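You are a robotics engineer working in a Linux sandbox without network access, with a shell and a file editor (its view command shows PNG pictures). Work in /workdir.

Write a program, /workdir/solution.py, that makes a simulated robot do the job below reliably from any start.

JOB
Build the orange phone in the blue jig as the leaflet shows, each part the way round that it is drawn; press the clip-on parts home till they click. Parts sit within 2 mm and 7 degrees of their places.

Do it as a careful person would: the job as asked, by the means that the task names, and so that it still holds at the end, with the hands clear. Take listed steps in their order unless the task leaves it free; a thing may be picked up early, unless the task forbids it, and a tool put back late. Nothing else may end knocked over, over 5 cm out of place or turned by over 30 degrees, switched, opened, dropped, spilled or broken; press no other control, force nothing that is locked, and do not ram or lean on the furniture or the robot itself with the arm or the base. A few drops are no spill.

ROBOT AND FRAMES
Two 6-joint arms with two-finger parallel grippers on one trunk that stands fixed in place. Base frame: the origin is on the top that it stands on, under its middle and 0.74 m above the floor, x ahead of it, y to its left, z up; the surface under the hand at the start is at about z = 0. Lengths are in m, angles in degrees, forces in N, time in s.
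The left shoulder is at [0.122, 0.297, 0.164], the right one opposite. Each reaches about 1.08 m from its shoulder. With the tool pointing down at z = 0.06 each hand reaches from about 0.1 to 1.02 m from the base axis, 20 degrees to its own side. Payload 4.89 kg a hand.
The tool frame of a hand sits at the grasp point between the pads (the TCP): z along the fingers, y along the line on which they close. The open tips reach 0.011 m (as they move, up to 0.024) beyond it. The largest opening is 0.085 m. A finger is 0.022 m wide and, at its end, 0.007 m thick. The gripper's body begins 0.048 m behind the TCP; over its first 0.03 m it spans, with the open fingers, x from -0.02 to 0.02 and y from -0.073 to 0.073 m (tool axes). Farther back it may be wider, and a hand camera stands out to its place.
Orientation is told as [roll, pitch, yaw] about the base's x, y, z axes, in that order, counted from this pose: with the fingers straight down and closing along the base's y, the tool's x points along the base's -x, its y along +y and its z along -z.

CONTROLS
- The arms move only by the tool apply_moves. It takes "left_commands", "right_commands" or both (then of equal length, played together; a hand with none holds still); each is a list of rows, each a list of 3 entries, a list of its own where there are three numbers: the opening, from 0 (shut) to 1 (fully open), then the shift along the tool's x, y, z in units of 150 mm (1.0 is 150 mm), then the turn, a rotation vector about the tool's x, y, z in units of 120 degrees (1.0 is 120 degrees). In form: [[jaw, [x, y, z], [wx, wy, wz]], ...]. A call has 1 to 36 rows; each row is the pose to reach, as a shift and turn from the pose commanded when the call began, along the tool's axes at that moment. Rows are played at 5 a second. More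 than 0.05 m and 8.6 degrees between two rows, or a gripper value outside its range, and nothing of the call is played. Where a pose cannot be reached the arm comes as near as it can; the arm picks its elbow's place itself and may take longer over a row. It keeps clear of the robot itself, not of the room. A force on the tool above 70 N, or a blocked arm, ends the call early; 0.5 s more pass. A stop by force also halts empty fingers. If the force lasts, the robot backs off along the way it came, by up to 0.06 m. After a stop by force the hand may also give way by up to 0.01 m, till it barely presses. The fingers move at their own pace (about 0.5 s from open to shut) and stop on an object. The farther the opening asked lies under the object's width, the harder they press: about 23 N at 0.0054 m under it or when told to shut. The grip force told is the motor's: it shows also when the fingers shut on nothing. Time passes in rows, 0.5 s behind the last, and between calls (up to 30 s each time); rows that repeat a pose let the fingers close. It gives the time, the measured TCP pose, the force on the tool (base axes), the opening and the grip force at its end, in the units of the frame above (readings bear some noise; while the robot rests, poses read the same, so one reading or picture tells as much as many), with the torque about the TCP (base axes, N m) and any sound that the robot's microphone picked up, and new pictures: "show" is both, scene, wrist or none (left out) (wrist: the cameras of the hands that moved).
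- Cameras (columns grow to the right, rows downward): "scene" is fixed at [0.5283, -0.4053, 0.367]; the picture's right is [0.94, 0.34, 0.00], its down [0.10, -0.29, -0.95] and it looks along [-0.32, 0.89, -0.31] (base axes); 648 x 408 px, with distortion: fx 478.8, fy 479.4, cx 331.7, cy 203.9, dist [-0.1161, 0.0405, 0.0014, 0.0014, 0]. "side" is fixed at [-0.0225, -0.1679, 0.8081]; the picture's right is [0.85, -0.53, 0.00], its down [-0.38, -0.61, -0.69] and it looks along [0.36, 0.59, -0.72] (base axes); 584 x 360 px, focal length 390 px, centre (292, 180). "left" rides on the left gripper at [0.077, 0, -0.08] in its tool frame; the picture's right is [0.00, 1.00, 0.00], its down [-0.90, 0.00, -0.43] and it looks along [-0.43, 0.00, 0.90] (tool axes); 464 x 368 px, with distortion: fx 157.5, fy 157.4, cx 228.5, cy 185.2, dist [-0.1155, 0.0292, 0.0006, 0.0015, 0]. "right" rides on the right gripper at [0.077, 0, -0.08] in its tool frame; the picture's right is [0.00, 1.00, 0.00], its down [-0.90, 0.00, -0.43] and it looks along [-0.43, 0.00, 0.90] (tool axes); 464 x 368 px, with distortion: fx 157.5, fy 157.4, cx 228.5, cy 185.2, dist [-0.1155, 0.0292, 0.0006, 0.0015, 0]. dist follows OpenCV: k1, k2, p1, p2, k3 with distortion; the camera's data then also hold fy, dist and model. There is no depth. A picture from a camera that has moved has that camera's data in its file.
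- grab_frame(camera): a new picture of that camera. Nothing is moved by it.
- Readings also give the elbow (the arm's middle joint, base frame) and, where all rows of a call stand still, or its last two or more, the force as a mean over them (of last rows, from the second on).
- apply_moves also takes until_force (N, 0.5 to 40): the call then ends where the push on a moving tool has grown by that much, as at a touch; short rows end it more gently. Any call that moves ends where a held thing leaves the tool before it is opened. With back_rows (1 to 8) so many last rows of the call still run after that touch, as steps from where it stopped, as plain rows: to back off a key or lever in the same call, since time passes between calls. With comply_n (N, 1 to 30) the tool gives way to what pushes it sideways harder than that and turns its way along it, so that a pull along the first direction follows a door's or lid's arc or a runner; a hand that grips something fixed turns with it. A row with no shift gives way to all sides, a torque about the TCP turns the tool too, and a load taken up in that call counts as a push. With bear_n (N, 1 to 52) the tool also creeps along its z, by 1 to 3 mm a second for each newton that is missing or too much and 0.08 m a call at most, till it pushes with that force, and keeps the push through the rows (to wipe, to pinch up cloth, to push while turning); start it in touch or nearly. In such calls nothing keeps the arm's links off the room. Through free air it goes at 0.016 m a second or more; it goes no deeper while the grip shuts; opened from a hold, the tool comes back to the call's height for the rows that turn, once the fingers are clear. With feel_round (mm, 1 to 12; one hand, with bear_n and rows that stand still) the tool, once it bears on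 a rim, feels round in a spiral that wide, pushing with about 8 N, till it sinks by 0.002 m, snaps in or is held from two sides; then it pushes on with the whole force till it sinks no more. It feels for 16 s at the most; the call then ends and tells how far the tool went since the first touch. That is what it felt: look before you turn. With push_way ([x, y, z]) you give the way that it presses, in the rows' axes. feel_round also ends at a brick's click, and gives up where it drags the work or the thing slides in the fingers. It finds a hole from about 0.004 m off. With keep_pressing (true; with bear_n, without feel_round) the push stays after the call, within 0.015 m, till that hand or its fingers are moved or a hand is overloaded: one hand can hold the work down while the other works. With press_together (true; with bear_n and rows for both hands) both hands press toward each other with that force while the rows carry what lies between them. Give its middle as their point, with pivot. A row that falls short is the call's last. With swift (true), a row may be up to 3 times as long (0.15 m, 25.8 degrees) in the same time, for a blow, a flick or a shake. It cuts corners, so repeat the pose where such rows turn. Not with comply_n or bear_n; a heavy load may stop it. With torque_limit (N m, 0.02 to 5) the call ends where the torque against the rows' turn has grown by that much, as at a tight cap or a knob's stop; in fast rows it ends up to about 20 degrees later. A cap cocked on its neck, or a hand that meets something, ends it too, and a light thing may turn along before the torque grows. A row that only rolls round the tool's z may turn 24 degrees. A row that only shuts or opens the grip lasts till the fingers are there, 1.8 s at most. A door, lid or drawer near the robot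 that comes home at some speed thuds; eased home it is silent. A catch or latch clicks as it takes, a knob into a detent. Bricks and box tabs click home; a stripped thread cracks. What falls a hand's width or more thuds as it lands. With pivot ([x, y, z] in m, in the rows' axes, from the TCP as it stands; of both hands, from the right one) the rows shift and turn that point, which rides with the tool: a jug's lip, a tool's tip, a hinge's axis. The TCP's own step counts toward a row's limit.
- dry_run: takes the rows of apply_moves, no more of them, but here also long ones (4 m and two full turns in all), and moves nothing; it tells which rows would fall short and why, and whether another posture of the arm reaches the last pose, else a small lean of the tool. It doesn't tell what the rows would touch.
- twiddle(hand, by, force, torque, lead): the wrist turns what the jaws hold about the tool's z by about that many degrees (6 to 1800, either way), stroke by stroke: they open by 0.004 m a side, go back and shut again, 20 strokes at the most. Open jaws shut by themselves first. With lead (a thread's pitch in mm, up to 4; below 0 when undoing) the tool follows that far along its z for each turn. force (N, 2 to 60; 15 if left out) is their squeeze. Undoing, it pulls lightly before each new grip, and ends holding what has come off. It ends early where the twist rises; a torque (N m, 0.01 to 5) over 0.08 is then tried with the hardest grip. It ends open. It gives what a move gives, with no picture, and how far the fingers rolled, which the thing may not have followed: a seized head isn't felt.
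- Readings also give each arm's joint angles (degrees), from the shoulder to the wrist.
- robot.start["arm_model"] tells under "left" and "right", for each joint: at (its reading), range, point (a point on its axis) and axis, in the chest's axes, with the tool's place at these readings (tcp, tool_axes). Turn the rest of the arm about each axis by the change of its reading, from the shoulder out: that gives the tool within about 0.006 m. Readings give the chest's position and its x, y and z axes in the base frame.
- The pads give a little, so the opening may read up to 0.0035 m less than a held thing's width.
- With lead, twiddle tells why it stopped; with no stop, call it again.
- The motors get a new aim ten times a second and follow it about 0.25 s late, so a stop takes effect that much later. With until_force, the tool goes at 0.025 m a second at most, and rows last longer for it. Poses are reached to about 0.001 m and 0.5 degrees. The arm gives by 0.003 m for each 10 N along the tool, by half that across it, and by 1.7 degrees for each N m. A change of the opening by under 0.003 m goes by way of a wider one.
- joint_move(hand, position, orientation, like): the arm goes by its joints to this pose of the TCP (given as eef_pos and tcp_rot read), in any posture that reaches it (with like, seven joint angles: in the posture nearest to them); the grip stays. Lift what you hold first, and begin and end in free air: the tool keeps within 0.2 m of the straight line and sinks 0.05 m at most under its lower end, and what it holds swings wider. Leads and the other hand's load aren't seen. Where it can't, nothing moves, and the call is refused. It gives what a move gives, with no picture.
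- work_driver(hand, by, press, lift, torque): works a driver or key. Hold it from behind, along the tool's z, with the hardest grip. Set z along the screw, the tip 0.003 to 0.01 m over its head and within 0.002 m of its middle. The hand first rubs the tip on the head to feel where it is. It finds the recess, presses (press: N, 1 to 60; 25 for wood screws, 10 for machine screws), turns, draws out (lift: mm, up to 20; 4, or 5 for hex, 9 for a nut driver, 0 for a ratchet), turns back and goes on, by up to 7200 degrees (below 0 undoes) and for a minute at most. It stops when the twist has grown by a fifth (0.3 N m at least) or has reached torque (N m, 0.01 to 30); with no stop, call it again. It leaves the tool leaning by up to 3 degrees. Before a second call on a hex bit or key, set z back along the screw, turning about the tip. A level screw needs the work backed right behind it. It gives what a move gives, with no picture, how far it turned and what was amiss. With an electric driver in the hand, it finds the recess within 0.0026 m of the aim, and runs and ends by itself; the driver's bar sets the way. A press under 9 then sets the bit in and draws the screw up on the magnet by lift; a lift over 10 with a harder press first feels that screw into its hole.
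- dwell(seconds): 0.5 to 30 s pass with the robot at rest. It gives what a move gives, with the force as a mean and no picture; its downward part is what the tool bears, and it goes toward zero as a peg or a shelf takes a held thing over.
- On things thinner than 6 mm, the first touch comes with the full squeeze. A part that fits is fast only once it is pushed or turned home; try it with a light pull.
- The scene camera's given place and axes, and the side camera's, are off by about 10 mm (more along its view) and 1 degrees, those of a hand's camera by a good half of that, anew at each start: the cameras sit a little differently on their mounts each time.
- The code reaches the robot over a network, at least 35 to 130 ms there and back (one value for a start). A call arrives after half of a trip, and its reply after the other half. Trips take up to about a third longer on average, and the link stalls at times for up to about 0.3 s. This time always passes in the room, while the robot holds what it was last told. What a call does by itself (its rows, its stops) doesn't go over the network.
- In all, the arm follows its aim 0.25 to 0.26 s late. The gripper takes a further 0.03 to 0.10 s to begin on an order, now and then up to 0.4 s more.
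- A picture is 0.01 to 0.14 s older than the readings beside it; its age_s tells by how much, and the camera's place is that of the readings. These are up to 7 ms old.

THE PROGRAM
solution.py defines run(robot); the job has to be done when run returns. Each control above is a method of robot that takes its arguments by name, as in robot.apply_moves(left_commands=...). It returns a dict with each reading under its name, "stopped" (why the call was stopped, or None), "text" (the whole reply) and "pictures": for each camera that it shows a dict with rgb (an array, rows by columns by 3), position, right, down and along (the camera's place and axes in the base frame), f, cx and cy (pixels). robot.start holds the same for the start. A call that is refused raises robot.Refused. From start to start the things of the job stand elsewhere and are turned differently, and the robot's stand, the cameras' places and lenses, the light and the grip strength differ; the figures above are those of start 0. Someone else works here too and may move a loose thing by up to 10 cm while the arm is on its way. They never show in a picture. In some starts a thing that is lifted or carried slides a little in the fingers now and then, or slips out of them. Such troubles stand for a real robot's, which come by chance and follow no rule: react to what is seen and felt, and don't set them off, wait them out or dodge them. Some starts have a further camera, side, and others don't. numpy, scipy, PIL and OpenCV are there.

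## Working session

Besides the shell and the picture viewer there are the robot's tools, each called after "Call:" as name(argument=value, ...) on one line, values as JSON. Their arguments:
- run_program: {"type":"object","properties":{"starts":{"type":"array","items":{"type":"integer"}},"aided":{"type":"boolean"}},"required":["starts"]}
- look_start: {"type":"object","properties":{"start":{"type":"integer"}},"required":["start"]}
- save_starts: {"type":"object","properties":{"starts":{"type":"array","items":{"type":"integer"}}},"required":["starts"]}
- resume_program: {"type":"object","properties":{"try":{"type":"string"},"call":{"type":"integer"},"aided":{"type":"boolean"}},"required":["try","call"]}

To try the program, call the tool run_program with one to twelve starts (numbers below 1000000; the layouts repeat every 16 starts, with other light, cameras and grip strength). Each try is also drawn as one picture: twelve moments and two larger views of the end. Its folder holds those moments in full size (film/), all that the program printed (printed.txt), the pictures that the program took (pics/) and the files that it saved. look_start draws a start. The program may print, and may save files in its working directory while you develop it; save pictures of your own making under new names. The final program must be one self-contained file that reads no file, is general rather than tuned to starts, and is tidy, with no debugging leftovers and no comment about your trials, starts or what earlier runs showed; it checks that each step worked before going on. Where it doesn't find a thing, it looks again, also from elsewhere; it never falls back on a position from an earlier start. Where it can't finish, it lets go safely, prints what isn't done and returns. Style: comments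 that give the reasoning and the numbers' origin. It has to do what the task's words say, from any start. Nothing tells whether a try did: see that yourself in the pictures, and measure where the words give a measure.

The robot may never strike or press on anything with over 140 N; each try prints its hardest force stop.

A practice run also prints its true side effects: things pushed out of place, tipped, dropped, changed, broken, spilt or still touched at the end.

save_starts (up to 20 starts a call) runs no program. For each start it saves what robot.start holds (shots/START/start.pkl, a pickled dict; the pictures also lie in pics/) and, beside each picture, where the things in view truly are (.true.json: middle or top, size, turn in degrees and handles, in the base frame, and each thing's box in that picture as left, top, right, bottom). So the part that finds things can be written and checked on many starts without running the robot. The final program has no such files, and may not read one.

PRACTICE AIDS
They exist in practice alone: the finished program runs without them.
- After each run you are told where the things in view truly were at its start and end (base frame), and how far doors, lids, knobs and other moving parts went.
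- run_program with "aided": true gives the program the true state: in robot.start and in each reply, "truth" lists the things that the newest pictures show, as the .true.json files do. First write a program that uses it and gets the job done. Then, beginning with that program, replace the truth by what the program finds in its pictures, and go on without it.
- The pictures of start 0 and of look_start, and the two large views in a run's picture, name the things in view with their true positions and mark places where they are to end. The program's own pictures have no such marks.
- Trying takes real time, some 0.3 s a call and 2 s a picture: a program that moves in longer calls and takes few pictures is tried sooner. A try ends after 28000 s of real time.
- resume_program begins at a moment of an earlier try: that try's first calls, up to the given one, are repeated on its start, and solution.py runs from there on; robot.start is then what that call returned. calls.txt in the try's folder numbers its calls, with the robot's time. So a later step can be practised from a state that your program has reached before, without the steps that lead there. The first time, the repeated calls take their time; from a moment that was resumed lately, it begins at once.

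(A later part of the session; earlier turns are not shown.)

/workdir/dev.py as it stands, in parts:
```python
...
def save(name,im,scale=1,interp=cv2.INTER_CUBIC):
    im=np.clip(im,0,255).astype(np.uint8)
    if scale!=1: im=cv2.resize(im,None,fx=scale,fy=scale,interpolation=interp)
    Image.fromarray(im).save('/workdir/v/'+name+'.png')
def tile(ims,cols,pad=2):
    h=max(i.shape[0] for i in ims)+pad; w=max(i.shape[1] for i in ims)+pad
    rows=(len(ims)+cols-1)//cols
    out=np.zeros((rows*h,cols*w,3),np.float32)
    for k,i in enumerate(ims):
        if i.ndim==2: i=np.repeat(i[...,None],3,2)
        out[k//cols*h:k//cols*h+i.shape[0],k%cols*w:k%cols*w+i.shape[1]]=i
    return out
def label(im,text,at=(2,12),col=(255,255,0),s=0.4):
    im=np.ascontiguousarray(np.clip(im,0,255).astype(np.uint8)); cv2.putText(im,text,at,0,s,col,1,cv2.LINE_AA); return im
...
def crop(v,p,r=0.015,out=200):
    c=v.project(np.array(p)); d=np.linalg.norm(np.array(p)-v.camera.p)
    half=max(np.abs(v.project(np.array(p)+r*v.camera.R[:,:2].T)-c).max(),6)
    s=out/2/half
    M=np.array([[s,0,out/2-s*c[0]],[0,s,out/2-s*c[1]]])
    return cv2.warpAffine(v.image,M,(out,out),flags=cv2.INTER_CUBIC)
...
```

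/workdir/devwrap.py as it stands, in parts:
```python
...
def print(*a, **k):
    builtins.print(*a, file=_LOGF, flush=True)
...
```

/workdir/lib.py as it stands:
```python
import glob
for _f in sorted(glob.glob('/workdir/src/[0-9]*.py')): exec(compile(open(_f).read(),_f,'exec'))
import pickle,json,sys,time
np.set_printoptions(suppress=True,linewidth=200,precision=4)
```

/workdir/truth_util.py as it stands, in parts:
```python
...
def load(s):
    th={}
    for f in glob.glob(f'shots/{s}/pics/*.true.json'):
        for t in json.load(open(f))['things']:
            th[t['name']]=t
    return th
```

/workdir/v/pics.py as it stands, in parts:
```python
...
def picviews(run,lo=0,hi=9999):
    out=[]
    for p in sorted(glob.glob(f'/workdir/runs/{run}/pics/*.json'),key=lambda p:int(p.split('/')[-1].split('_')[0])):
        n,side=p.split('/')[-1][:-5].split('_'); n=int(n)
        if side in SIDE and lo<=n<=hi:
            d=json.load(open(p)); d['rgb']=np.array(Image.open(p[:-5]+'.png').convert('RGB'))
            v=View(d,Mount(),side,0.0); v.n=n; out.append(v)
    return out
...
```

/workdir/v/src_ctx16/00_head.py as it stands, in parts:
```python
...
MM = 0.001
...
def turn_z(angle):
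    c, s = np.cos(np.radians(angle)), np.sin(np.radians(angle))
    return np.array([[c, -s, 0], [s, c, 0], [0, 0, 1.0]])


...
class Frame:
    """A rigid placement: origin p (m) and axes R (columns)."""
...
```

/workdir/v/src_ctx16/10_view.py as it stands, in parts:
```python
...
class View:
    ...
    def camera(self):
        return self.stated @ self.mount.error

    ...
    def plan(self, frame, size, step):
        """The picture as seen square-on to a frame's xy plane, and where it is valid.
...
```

```bash
cd /workdir && cat v/pics.py; ls runs/053_start151/pics | tail -20; ls runs/053_start151/pics | wc -l; python3 - <<'E'
import json
print(json.load(open('/workdir/runs/053_start151/pics/'+sorted(f for f in __import__('os').listdir('/workdir/runs/053_start151/pics') if f.endswith('json'))[-1])))
E
tail -5 runs/053_start151/calls.txt
```

```text
import sys,glob,json; sys.path.insert(0,'/workdir')
from dev import *
def picviews(run,lo=0,hi=9999):
    out=[]
    for p in sorted(glob.glob(f'/workdir/runs/{run}/pics/*.json'),key=lambda p:int(p.split('/')[-1].split('_')[0])):
        n,side=p.split('/')[-1][:-5].split('_'); n=int(n)
        if side in SIDE and lo<=n<=hi:
            d=json.load(open(p)); d['rgb']=np.array(Image.open(p[:-5]+'.png').convert('RGB'))
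            v=View(d,Mount(),side,0.0); v.n=n; out.append(v)
    return out
if __name__=='__main__':
    run,lo,hi=sys.argv[1],int(sys.argv[2]),int(sys.argv[3])
    save('a',tile([label(v.image*1.2,f"{v.n} {v.side}") for v in picviews(run,lo,hi)],4),0.85)
954_left.json
954_left.png
956_left.json
956_left.png
959_left.json
959_left.png
964_left.json
964_left.png
969_left.json
969_left.png
979_left.json
979_left.png
989_left.json
989_left.png
992_left.json
992_left.png
994_left.json
994_left.png
997_left.json
997_left.png
388
{'position': [0.1876, 0.1716, 0.1331], 'right': [0.9685, 0.2492, -0.002], 'down': [0.2261, -0.8752, 0.4278], 'along': [0.1048, -0.4148, -0.9039], 'f': 157.5, 'cx': 228.5, 'cy': 185.2, 'fy': 157.4, 'dist': [-0.1155, 0.0292, 0.0006, 0.0015, 0], 'model': 'radial', 'age_s': 0.107}
957 1563.0 s apply_moves
958 1564.1 s apply_moves
959 1565.7 s apply_moves
960 1566.4 s apply_moves
961 1568.0 s apply_moves
```

```bash
cd /workdir && python3 - <<'E'
from PIL import Image, ImageDraw
W=Image.new('RGB',(4*420,3*330))
for i,s in enumerate(range(142,154)):
    im=Image.open(f'runs/053_start{s}/film.png').convert('RGB')
    c=im.crop((708,600,1212,1000)).resize((420,330))
    ImageDraw.Draw(c).text((4,4),str(s),fill=(255,255,255))
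    W.paste(c,((i%4)*420,(i//4)*330))
W.save('v/ends053.png')
E
```

```text
(no output)
```

View /workdir/v/ends053.png

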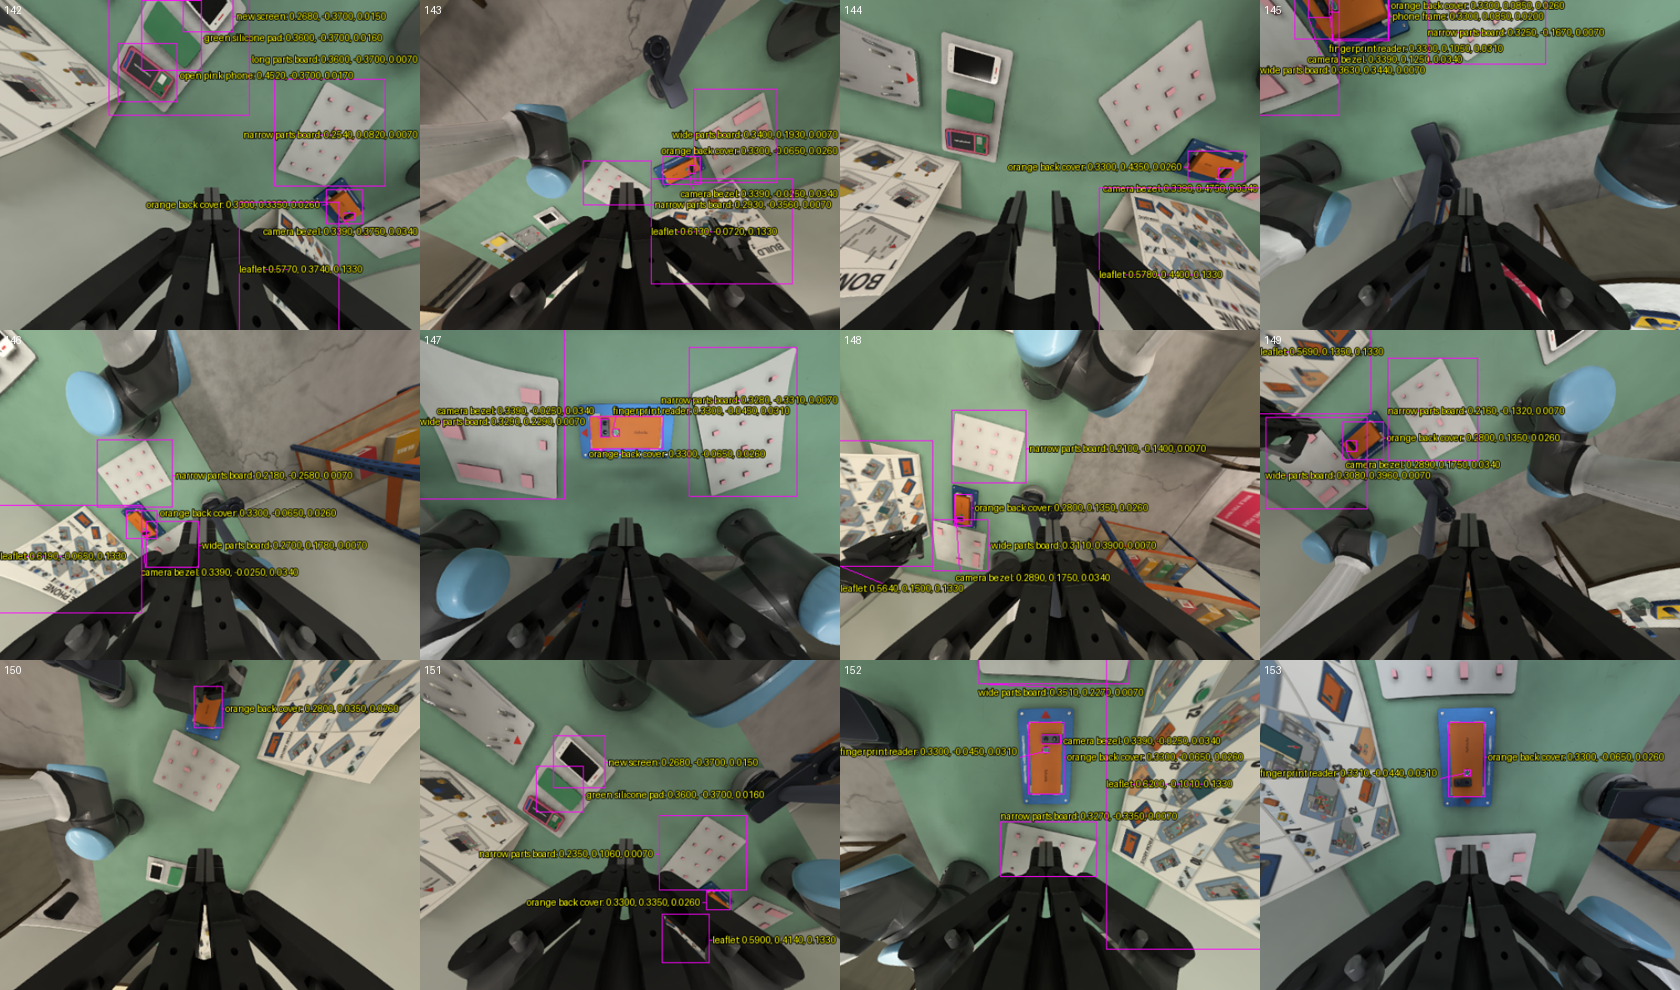

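```bash
cd /workdir && cat > v/inner.py <<'E'
"""plan views of the jig from the record pictures (one after each part) of final-build tries"""
import sys; sys.path.insert(0,'/workdir'); sys.path.insert(0,'/workdir/v')
from pics import *
JIGS={14:(.33,.335),15:(.33,-.065),0:(.33,.435),1:(.33,.085),2:(.33,-.065),3:(.33,-.065),4:(.28,.135),5:(.28,.135),6:(.28,.035),7:(.33,.335),8:(.33,-.065),9:(.33,-.065)}
def records(run,jig):
    out=[]
    for v in picviews(run):
        d=np.linalg.norm(v.camera.p-[*jig,0])
        if abs(d-0.2)<0.006 and np.linalg.norm(v.camera.p[:2]-jig)<0.1: out.append(v)
    return out
if __name__=='__main__':
    for s in range(142,154):
        jig=JIGS[s%16]
        r=records(f'053_start{s}',jig)
        print(s,len(r),[v.n for v in r])
E
python3 v/inner.py; sed -n 1,60p dev.py
```

```text
142 28 [64, 69, 74, 91, 96, 101, 146, 195, 238, 278, 309, 330, 348, 420, 464, 498, 546, 581, 618, 680, 711, 755, 797, 834, 871, 907, 946, 983]
143 26 [70, 75, 80, 98, 103, 107, 151, 187, 227, 261, 297, 331, 366, 397, 432, 503, 540, 585, 652, 691, 732, 778, 819, 851, 890, 926]
144 28 [58, 63, 68, 86, 92, 97, 143, 186, 226, 269, 309, 359, 396, 445, 495, 503, 572, 604, 611, 670, 720, 760, 824, 883, 937, 976, 1027, 1066]
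145 14 [64, 69, 74, 89, 94, 98, 153, 421, 669, 722, 766, 818, 896, 930]
146 26 [69, 74, 79, 97, 102, 106, 150, 201, 239, 279, 313, 348, 384, 425, 455, 486, 528, 578, 611, 656, 700, 739, 783, 814, 849, 897]
147 26 [69, 74, 79, 96, 101, 106, 148, 182, 218, 257, 289, 331, 373, 413, 443, 482, 516, 550, 590, 634, 682, 719, 752, 800, 841, 878]
148 25 [57, 67, 85, 90, 95, 143, 179, 213, 264, 305, 336, 389, 435, 476, 528, 574, 615, 655, 709, 751, 799, 838, 875, 911, 952]
149 15 [58, 63, 68, 86, 91, 96, 186, 406, 664, 709, 757, 816, 853, 893, 928]
150 6 [73, 78, 94, 99, 104, 910]
151 26 [62, 72, 90, 95, 100, 141, 178, 230, 285, 318, 351, 394, 424, 464, 506, 571, 638, 678, 700, 720, 789, 828, 915, 952, 989, 1020]
152 11 [64, 69, 74, 92, 96, 101, 199, 235, 683, 732, 923]
153 23 [72, 77, 94, 99, 104, 148, 248, 289, 326, 374, 419, 460, 503, 535, 588, 624, 670, 715, 759, 792, 882, 922, 966]
from lib import *
from PIL import Image
def save(name,im,scale=1,interp=cv2.INTER_CUBIC):
    im=np.clip(im,0,255).astype(np.uint8)
    if scale!=1: im=cv2.resize(im,None,fx=scale,fy=scale,interpolation=interp)
    Image.fromarray(im).save('/workdir/v/'+name+'.png')
def tile(ims,cols,pad=2):
    h=max(i.shape[0] for i in ims)+pad; w=max(i.shape[1] for i in ims)+pad
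    rows=(len(ims)+cols-1)//cols
    out=np.zeros((rows*h,cols*w,3),np.float32)
    for k,i in enumerate(ims):
        if i.ndim==2: i=np.repeat(i[...,None],3,2)
        out[k//cols*h:k//cols*h+i.shape[0],k%cols*w:k%cols*w+i.shape[1]]=i
    return out
def label(im,text,at=(2,12),col=(255,255,0),s=0.4):
    im=np.ascontiguousarray(np.clip(im,0,255).astype(np.uint8)); cv2.putText(im,text,at,0,s,col,1,cv2.LINE_AA); return im
def startof(s): return pickle.load(open(f'/workdir/shots/{s}/start.pkl','rb'))
def views_of(path,mounts=None,tags=None):
    mounts=mounts or {s:Mount() for s in SIDE}
    out=[]
    for tag,side,r in pickle.load(open(path,'rb')):
        if tags is None or tag in tags:
            v=View(r['pictures'][side],mounts[side],side,r[side+'_gripper_width']); v.tag=tag; v.reply=r; out.append(v)
    return out
def mount9():
    m=Mount(); m.error=Frame(np.array([3.42,-8.44,2.32])*MM,turn_by([-0.17,-0.04,-0.36])); m.known=True
    return {'right':m,'left':Mount()}
def ortho(V,F,size,st,n=6,steep=0.0,power=2):
    g=[]
    for v in V:
        d=unit(v.camera.p-F.p)@F.R[:,2]
        g.append(v.grain(F.p) if d>steep else 1)
    idx=np.argsort(g)[:n]
    acc=np.zeros((*size,3));W=np.zeros(size)
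    for i in idx:
        if g[i]>=1: continue
        im,ok=V[i].plan(F,size,st); w=ok/(g[i]*1e3)**power
        acc+=im*w[...,None];W+=w
    return acc/(W[...,None]+1e-9)
def crop(v,p,r=0.015,out=200):
    c=v.project(np.array(p)); d=np.linalg.norm(np.array(p)-v.camera.p)
    half=max(np.abs(v.project(np.array(p)+r*v.camera.R[:,:2].T)-c).max(),6)
    s=out/2/half
    M=np.array([[s,0,out/2-s*c[0]],[0,s,out/2-s*c[1]]])
    return cv2.warpAffine(v.image,M,(out,out),flags=cv2.INTER_CUBIC)
P9={'jack':(0.273,-0.345,.018),'earpiece':(0.335,-0.345,.018),'finger':(0.397,-0.344,.017),'selfie':(0.459,-0.344,.018),
       'copper':(0.459,-0.282,.017),'motor':(0.397,-0.282,.018),'camcover':(0.335,-0.283,.018),'speaker':(0.273,-0.283,.018),
       'maincam':(0.272,-0.221,.018),'square':(0.334,-0.221,.017),'pedestal':(0.397,-0.221,.013),'wide':(0.458,-0.22,.018),
       'card':(0.147,-0.117,.004),'port':(0.282,0.143,.016)}
def gridded(im,st,every=5,gain=1):
    """im rows along x, cols along y -> shown with x to the right, y up"""
    im=np.clip(im.transpose(1,0,2)[::-1]*gain,0,255).astype(np.uint8).copy(); H,W=im.shape[:2]
    px=lambda x:(W-1)/2+x*MM/st; py=lambda y:(H-1)/2-y*MM/st
    for x in range(-120,121,every):
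        for y in range(-120,121,every):
            c=(int(round(px(x))),int(round(py(y))))
            if 0<=c[0]<W and 0<=c[1]<H: cv2.circle(im,c,1,(0,255,255) if x%10==0 and y%10==0 else (255,255,255),-1 )
        if x%10==0: im=label(im,str(x),(int(px(x))-8,H-3),s=0.35); im=label(im,str(x),(1,int(py(x))+4),s=0.35)
    return im
def sweep(V,F,size,st,zs,n=8):
```

```bash
cd /workdir && cat > v/inner.py <<'E'
"""plan views of the phone before the brackets and before the back cover, from a final-build try's pictures
usage: inner.py RUNNO start:x:y ..."""
import sys; sys.path.insert(0,'/workdir'); sys.path.insert(0,'/workdir/v')
from pics import *
JIGS={14:(.33,.335),15:(.33,-.065),0:(.33,.435),1:(.33,.085),2:(.33,-.065),3:(.33,-.065),4:(.28,.135),5:(.28,.135),6:(.28,.035),7:(.33,.335),8:(.33,-.065),9:(.33,-.065)}
def stages(run,jig):
    F=Frame([*jig,0.024],turn_z(-90)); rec=[]
    for v in picviews(run):
        to=np.array([*jig,0])-v.camera.p; d=np.linalg.norm(to)
        if 0.185<d<0.24 and to[2]/d<-0.8 and v.camera.R[:,2]@to/d>0.7:
            im,ok=v.plan(F,(160,84),MM)
            b=im[85:110,22:62].reshape(-1,3); t=im[20:45,22:62].reshape(-1,3)
            m=np.median(b,0); teal=m[2]>1.35*m[0] and m[1]>1.35*m[0]
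            orange=np.mean(b[:,0]>1.6*b[:,2]+5)
            rec.append((v,teal,orange))
    withbat=[r for r in rec if r[1]]
    return withbat,F
if __name__=='__main__':
    ims=[]
    for s in map(int,sys.argv[2:]):
        w,F=stages(f'{sys.argv[1]}_start{s}',JIGS[s%16])
        print(s,[(r[0].n,round(r[2],2)) for r in w])
        if not w: continue
        strip=[r for r in w if r[2]>0.04] or w
        for v in (strip[0][0],w[-1][0]):
            im,ok=v.plan(F,(420,220),0.38*MM)
            im=im*(150/np.percentile(im,90))
            ims.append(label(im,f'{s} #{v.n}'))
    save('inner',tile(ims,8))
E
python3 v/inner.py 053 142 143 144 145 146 147 148 149 150 151 152 153
```

```text
142 [(755, np.float64(0.0)), (834, np.float64(0.12))]
143 [(691, np.float64(0.0))]
144 [(760, np.float64(0.0))]
145 [(669, np.float64(0.0))]
146 []
147 []
148 []
149 []
150 []
151 []
152 [(683, np.float64(0.0)), (880, np.float64(0.14))]
153 []
```

```bash
cd /workdir && cat > v/inner.py <<'E'
"""plan views of the phone before the brackets and before the back cover, from a final-build try's pictures
usage: inner.py RUNNO start ..."""
import sys; sys.path.insert(0,'/workdir'); sys.path.insert(0,'/workdir/v')
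from pics import *
JIGS={14:(.33,.335),15:(.33,-.065),0:(.33,.435),1:(.33,.085),2:(.33,-.065),3:(.33,-.065),4:(.28,.135),5:(.28,.135),6:(.28,.035),7:(.33,.335),8:(.33,-.065),9:(.33,-.065)}
def stages(run,jig):
    F=Frame([*jig,0.024],turn_z(-90)); rec=[]
    for v in picviews(run):
        to=np.array([*jig,0])-v.camera.p; d=np.linalg.norm(to)
        if 0.14<d<0.24 and to[2]/d<-0.75 and v.camera.R[:,2]@to/d>0.6:
            im,ok=v.plan(F,(160,84),MM)
            b=im[80:115,18:66].reshape(-1,3)
            orange=np.mean(b[:,0]>1.6*b[:,2]+5)
            rec.append((v,d,orange))
    return rec,F
if __name__=='__main__':
    ims=[]
    for s in map(int,sys.argv[2:]):
        w,F=stages(f'{sys.argv[1]}_start{s}',JIGS[s%16])
        end=next(i for i,r in enumerate(w) if r[2]>0.6 and r[0].n>600)
        strip=[r for r in w[:end] if 0.05<r[2]<0.3 and r[0].n>500]
        far=[r for r in strip if r[1]>0.18]
        print(s,[(r[0].n,round(float(r[1]),2),round(float(r[2]),2)) for r in strip])
        for v in ((far or strip)[0][0],(far or strip)[-1][0]):
            im,ok=v.plan(F,(420,220),0.38*MM)
            im=im*(150/np.percentile(im,90))
            ims.append(label(im,f'{s} #{v.n}'))
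    save('inner',tile(ims,8))
E
python3 v/inner.py 053 142 143 144 145 146 147 148 149 150 151 152 153
```

```text
142 [(774, 0.15, 0.07), (783, 0.17, 0.16), (797, 0.2, 0.15), (800, 0.2, 0.18), (802, 0.16, 0.08), (819, 0.15, 0.13), (826, 0.18, 0.11), (834, 0.21, 0.12), (853, 0.19, 0.11), (863, 0.18, 0.16), (871, 0.2, 0.14), (890, 0.17, 0.17), (900, 0.17, 0.14), (907, 0.2, 0.15)]
143 [(709, 0.15, 0.07), (716, 0.17, 0.15), (732, 0.2, 0.14), (734, 0.18, 0.29), (736, 0.17, 0.18), (769, 0.18, 0.13), (778, 0.2, 0.14), (798, 0.14, 0.16), (810, 0.18, 0.15), (819, 0.2, 0.15), (834, 0.18, 0.1), (844, 0.17, 0.16), (851, 0.2, 0.15)]
144 [(791, 0.16, 0.19), (810, 0.17, 0.16), (824, 0.2, 0.15), (826, 0.21, 0.12), (832, 0.21, 0.17), (847, 0.21, 0.17), (851, 0.19, 0.14), (875, 0.18, 0.14), (883, 0.2, 0.15), (924, 0.18, 0.14), (937, 0.2, 0.15), (952, 0.18, 0.06), (969, 0.17, 0.16), (976, 0.2, 0.14)]
145 [(686, 0.15, 0.06), (706, 0.17, 0.14), (722, 0.2, 0.12), (746, 0.15, 0.16), (758, 0.17, 0.14), (766, 0.2, 0.13), (770, 0.17, 0.16), (810, 0.18, 0.16), (818, 0.2, 0.13), (835, 0.17, 0.14), (852, 0.16, 0.12), (859, 0.19, 0.11)]
146 [(673, 0.16, 0.22), (685, 0.17, 0.16), (700, 0.2, 0.14), (730, 0.18, 0.16), (739, 0.2, 0.15), (741, 0.2, 0.17), (743, 0.15, 0.17), (775, 0.19, 0.17), (783, 0.2, 0.15), (800, 0.16, 0.17), (806, 0.17, 0.15), (814, 0.2, 0.15)]
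147 [(649, 0.16, 0.21), (666, 0.17, 0.14), (682, 0.2, 0.12), (698, 0.18, 0.14), (711, 0.17, 0.16), (719, 0.2, 0.16), (735, 0.14, 0.15), (743, 0.18, 0.13), (752, 0.2, 0.14), (773, 0.18, 0.07), (793, 0.17, 0.15), (800, 0.2, 0.14)]
148 [(727, 0.15, 0.09), (735, 0.17, 0.14), (751, 0.2, 0.09), (791, 0.18, 0.17), (799, 0.2, 0.15), (803, 0.16, 0.17), (820, 0.15, 0.21), (830, 0.18, 0.16), (838, 0.2, 0.15), (856, 0.16, 0.16), (868, 0.17, 0.14), (875, 0.2, 0.15)]
149 [(693, 0.17, 0.16), (709, 0.2, 0.15), (732, 0.15, 0.13), (744, 0.17, 0.12), (757, 0.2, 0.12), (759, 0.19, 0.14), (769, 0.19, 0.17), (771, 0.19, 0.06), (793, 0.15, 0.17), (808, 0.18, 0.17), (816, 0.2, 0.16), (834, 0.18, 0.08), (846, 0.17, 0.16), (853, 0.2, 0.16)]
150 [(720, 0.18, 0.17), (735, 0.21, 0.15), (757, 0.18, 0.05), (771, 0.19, 0.15), (781, 0.21, 0.15), (805, 0.14, 0.16), (815, 0.19, 0.16), (823, 0.21, 0.15), (841, 0.18, 0.06), (854, 0.18, 0.15), (862, 0.21, 0.15)]
151 [(805, 0.16, 0.2), (812, 0.17, 0.17), (828, 0.2, 0.15), (831, 0.18, 0.13), (833, 0.15, 0.15), (848, 0.15, 0.16), (858, 0.17, 0.15), (867, 0.19, 0.15), (870, 0.18, 0.16), (876, 0.16, 0.16), (882, 0.16, 0.16), (885, 0.17, 0.17), (905, 0.18, 0.16), (915, 0.2, 0.15), (932, 0.17, 0.17), (945, 0.17, 0.15), (952, 0.2, 0.15)]
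152 [(707, 0.15, 0.1), (717, 0.18, 0.17), (732, 0.2, 0.15), (758, 0.18, 0.14), (768, 0.16, 0.15), (777, 0.19, 0.15), (779, 0.18, 0.09), (781, 0.15, 0.13), (803, 0.14, 0.15), (827, 0.17, 0.14), (835, 0.19, 0.14), (860, 0.18, 0.1), (873, 0.16, 0.15), (880, 0.19, 0.14)]
153 [(735, 0.15, 0.05), (745, 0.17, 0.15), (759, 0.2, 0.14), (777, 0.18, 0.14), (784, 0.17, 0.17), (792, 0.2, 0.16), (820, 0.19, 0.18), (829, 0.21, 0.16), (860, 0.18, 0.06), (875, 0.17, 0.16), (882, 0.2, 0.15)]
```

View /workdir/v/inner.png

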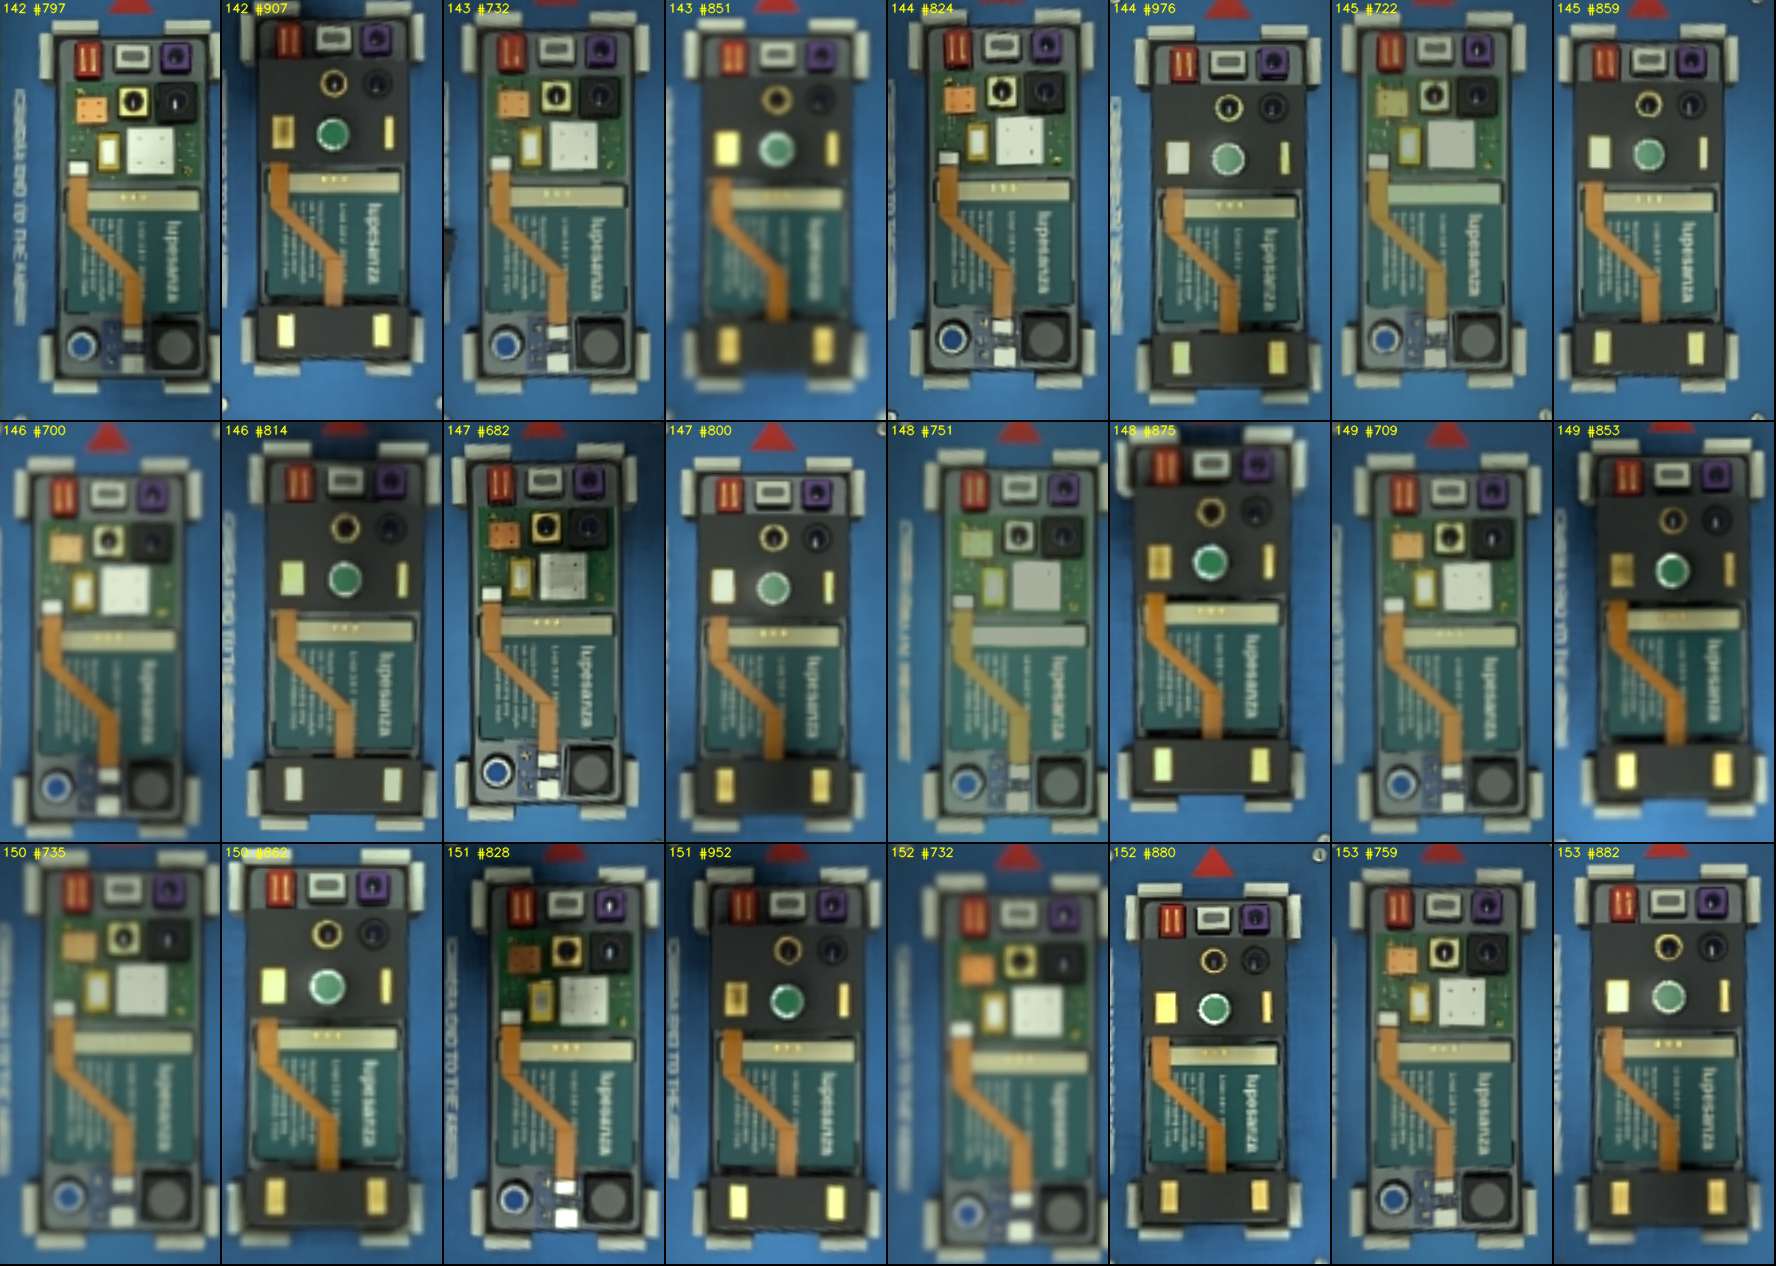

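```bash
cd /workdir && cmp solution.py v/solution_053.py && cmp solution.py runs/053_start153/solution.py && echo same
grep -n -i -E "#.*(trial|\bstarts?\b|\bruns?\b|\btry\b|tries|practice|earlier|debug|TODO|layout)" solution.py; echo ---; sed -n 1,75p solution.py
```

```text
same
728:# Link sizes are those of robot.start["arm_model"]; the right arm mirrors the left one in y.
---
"""Builds the orange phone in the blue jig, part by part in the leaflet's order.

The hand cameras find the bench, the jig and each part by drawing its shape and comparing that with
their pictures. Whichever hand has the better reach takes the part, lets it down by feel, looks at it
in its place and presses it home. Lengths are in m and angles in degrees, unless a comment says otherwise.
"""
from copy import copy
from functools import cache, cached_property
from itertools import islice, product

import cv2
import numpy as np
from scipy.fft import irfft2, rfft2
from scipy.spatial.transform import Rotation

MM = 0.001
BOTH = (1, -1)
UP = np.array([0, 0, 1.0])


class Trouble(Exception):
    """A step did not work out; the message says what was seen or felt."""


def wrap(angle, period=360.0):
    """The angle (degrees) brought into -period/2 .. period/2."""
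    return (angle + period / 2) % period - period / 2


def turn_z(angle):
    c, s = np.cos(np.radians(angle)), np.sin(np.radians(angle))
    return np.array([[c, -s, 0], [s, c, 0], [0, 0, 1.0]])


def turn_by(vector):
    """Rotation matrix of a rotation vector in degrees."""
    return cv2.Rodrigues(np.radians(np.asarray(vector, float)))[0]


def turn_of(matrix):
    """Rotation vector in degrees of a rotation matrix."""
    return Rotation.from_matrix(matrix).as_rotvec(degrees=True)


def yaw_of(matrix):
    return np.degrees(np.arctan2(matrix[1, 0], matrix[0, 0]))


def unit(vector):
    return vector / np.linalg.norm(vector, axis=-1, keepdims=True)


class Frame:
    """A rigid placement: origin p (m) and axes R (columns)."""

    def __init__(self, p=(0, 0, 0), R=None):
        self.p = np.array(p, float)
        self.R = np.eye(3) if R is None else np.array(R, float)

    def __matmul__(self, other):
        return Frame(self.p + self.R @ other.p, self.R @ other.R)

    def __call__(self, points):
        return np.asarray(points, float) @ self.R.T + self.p

    def inverse(self):
        return Frame(-self.R.T @ self.p, self.R.T)

    def shifted(self, by):
        return Frame(self.p + by, self.R)

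    @property
    def yaw(self):
        return yaw_of(self.R)
```

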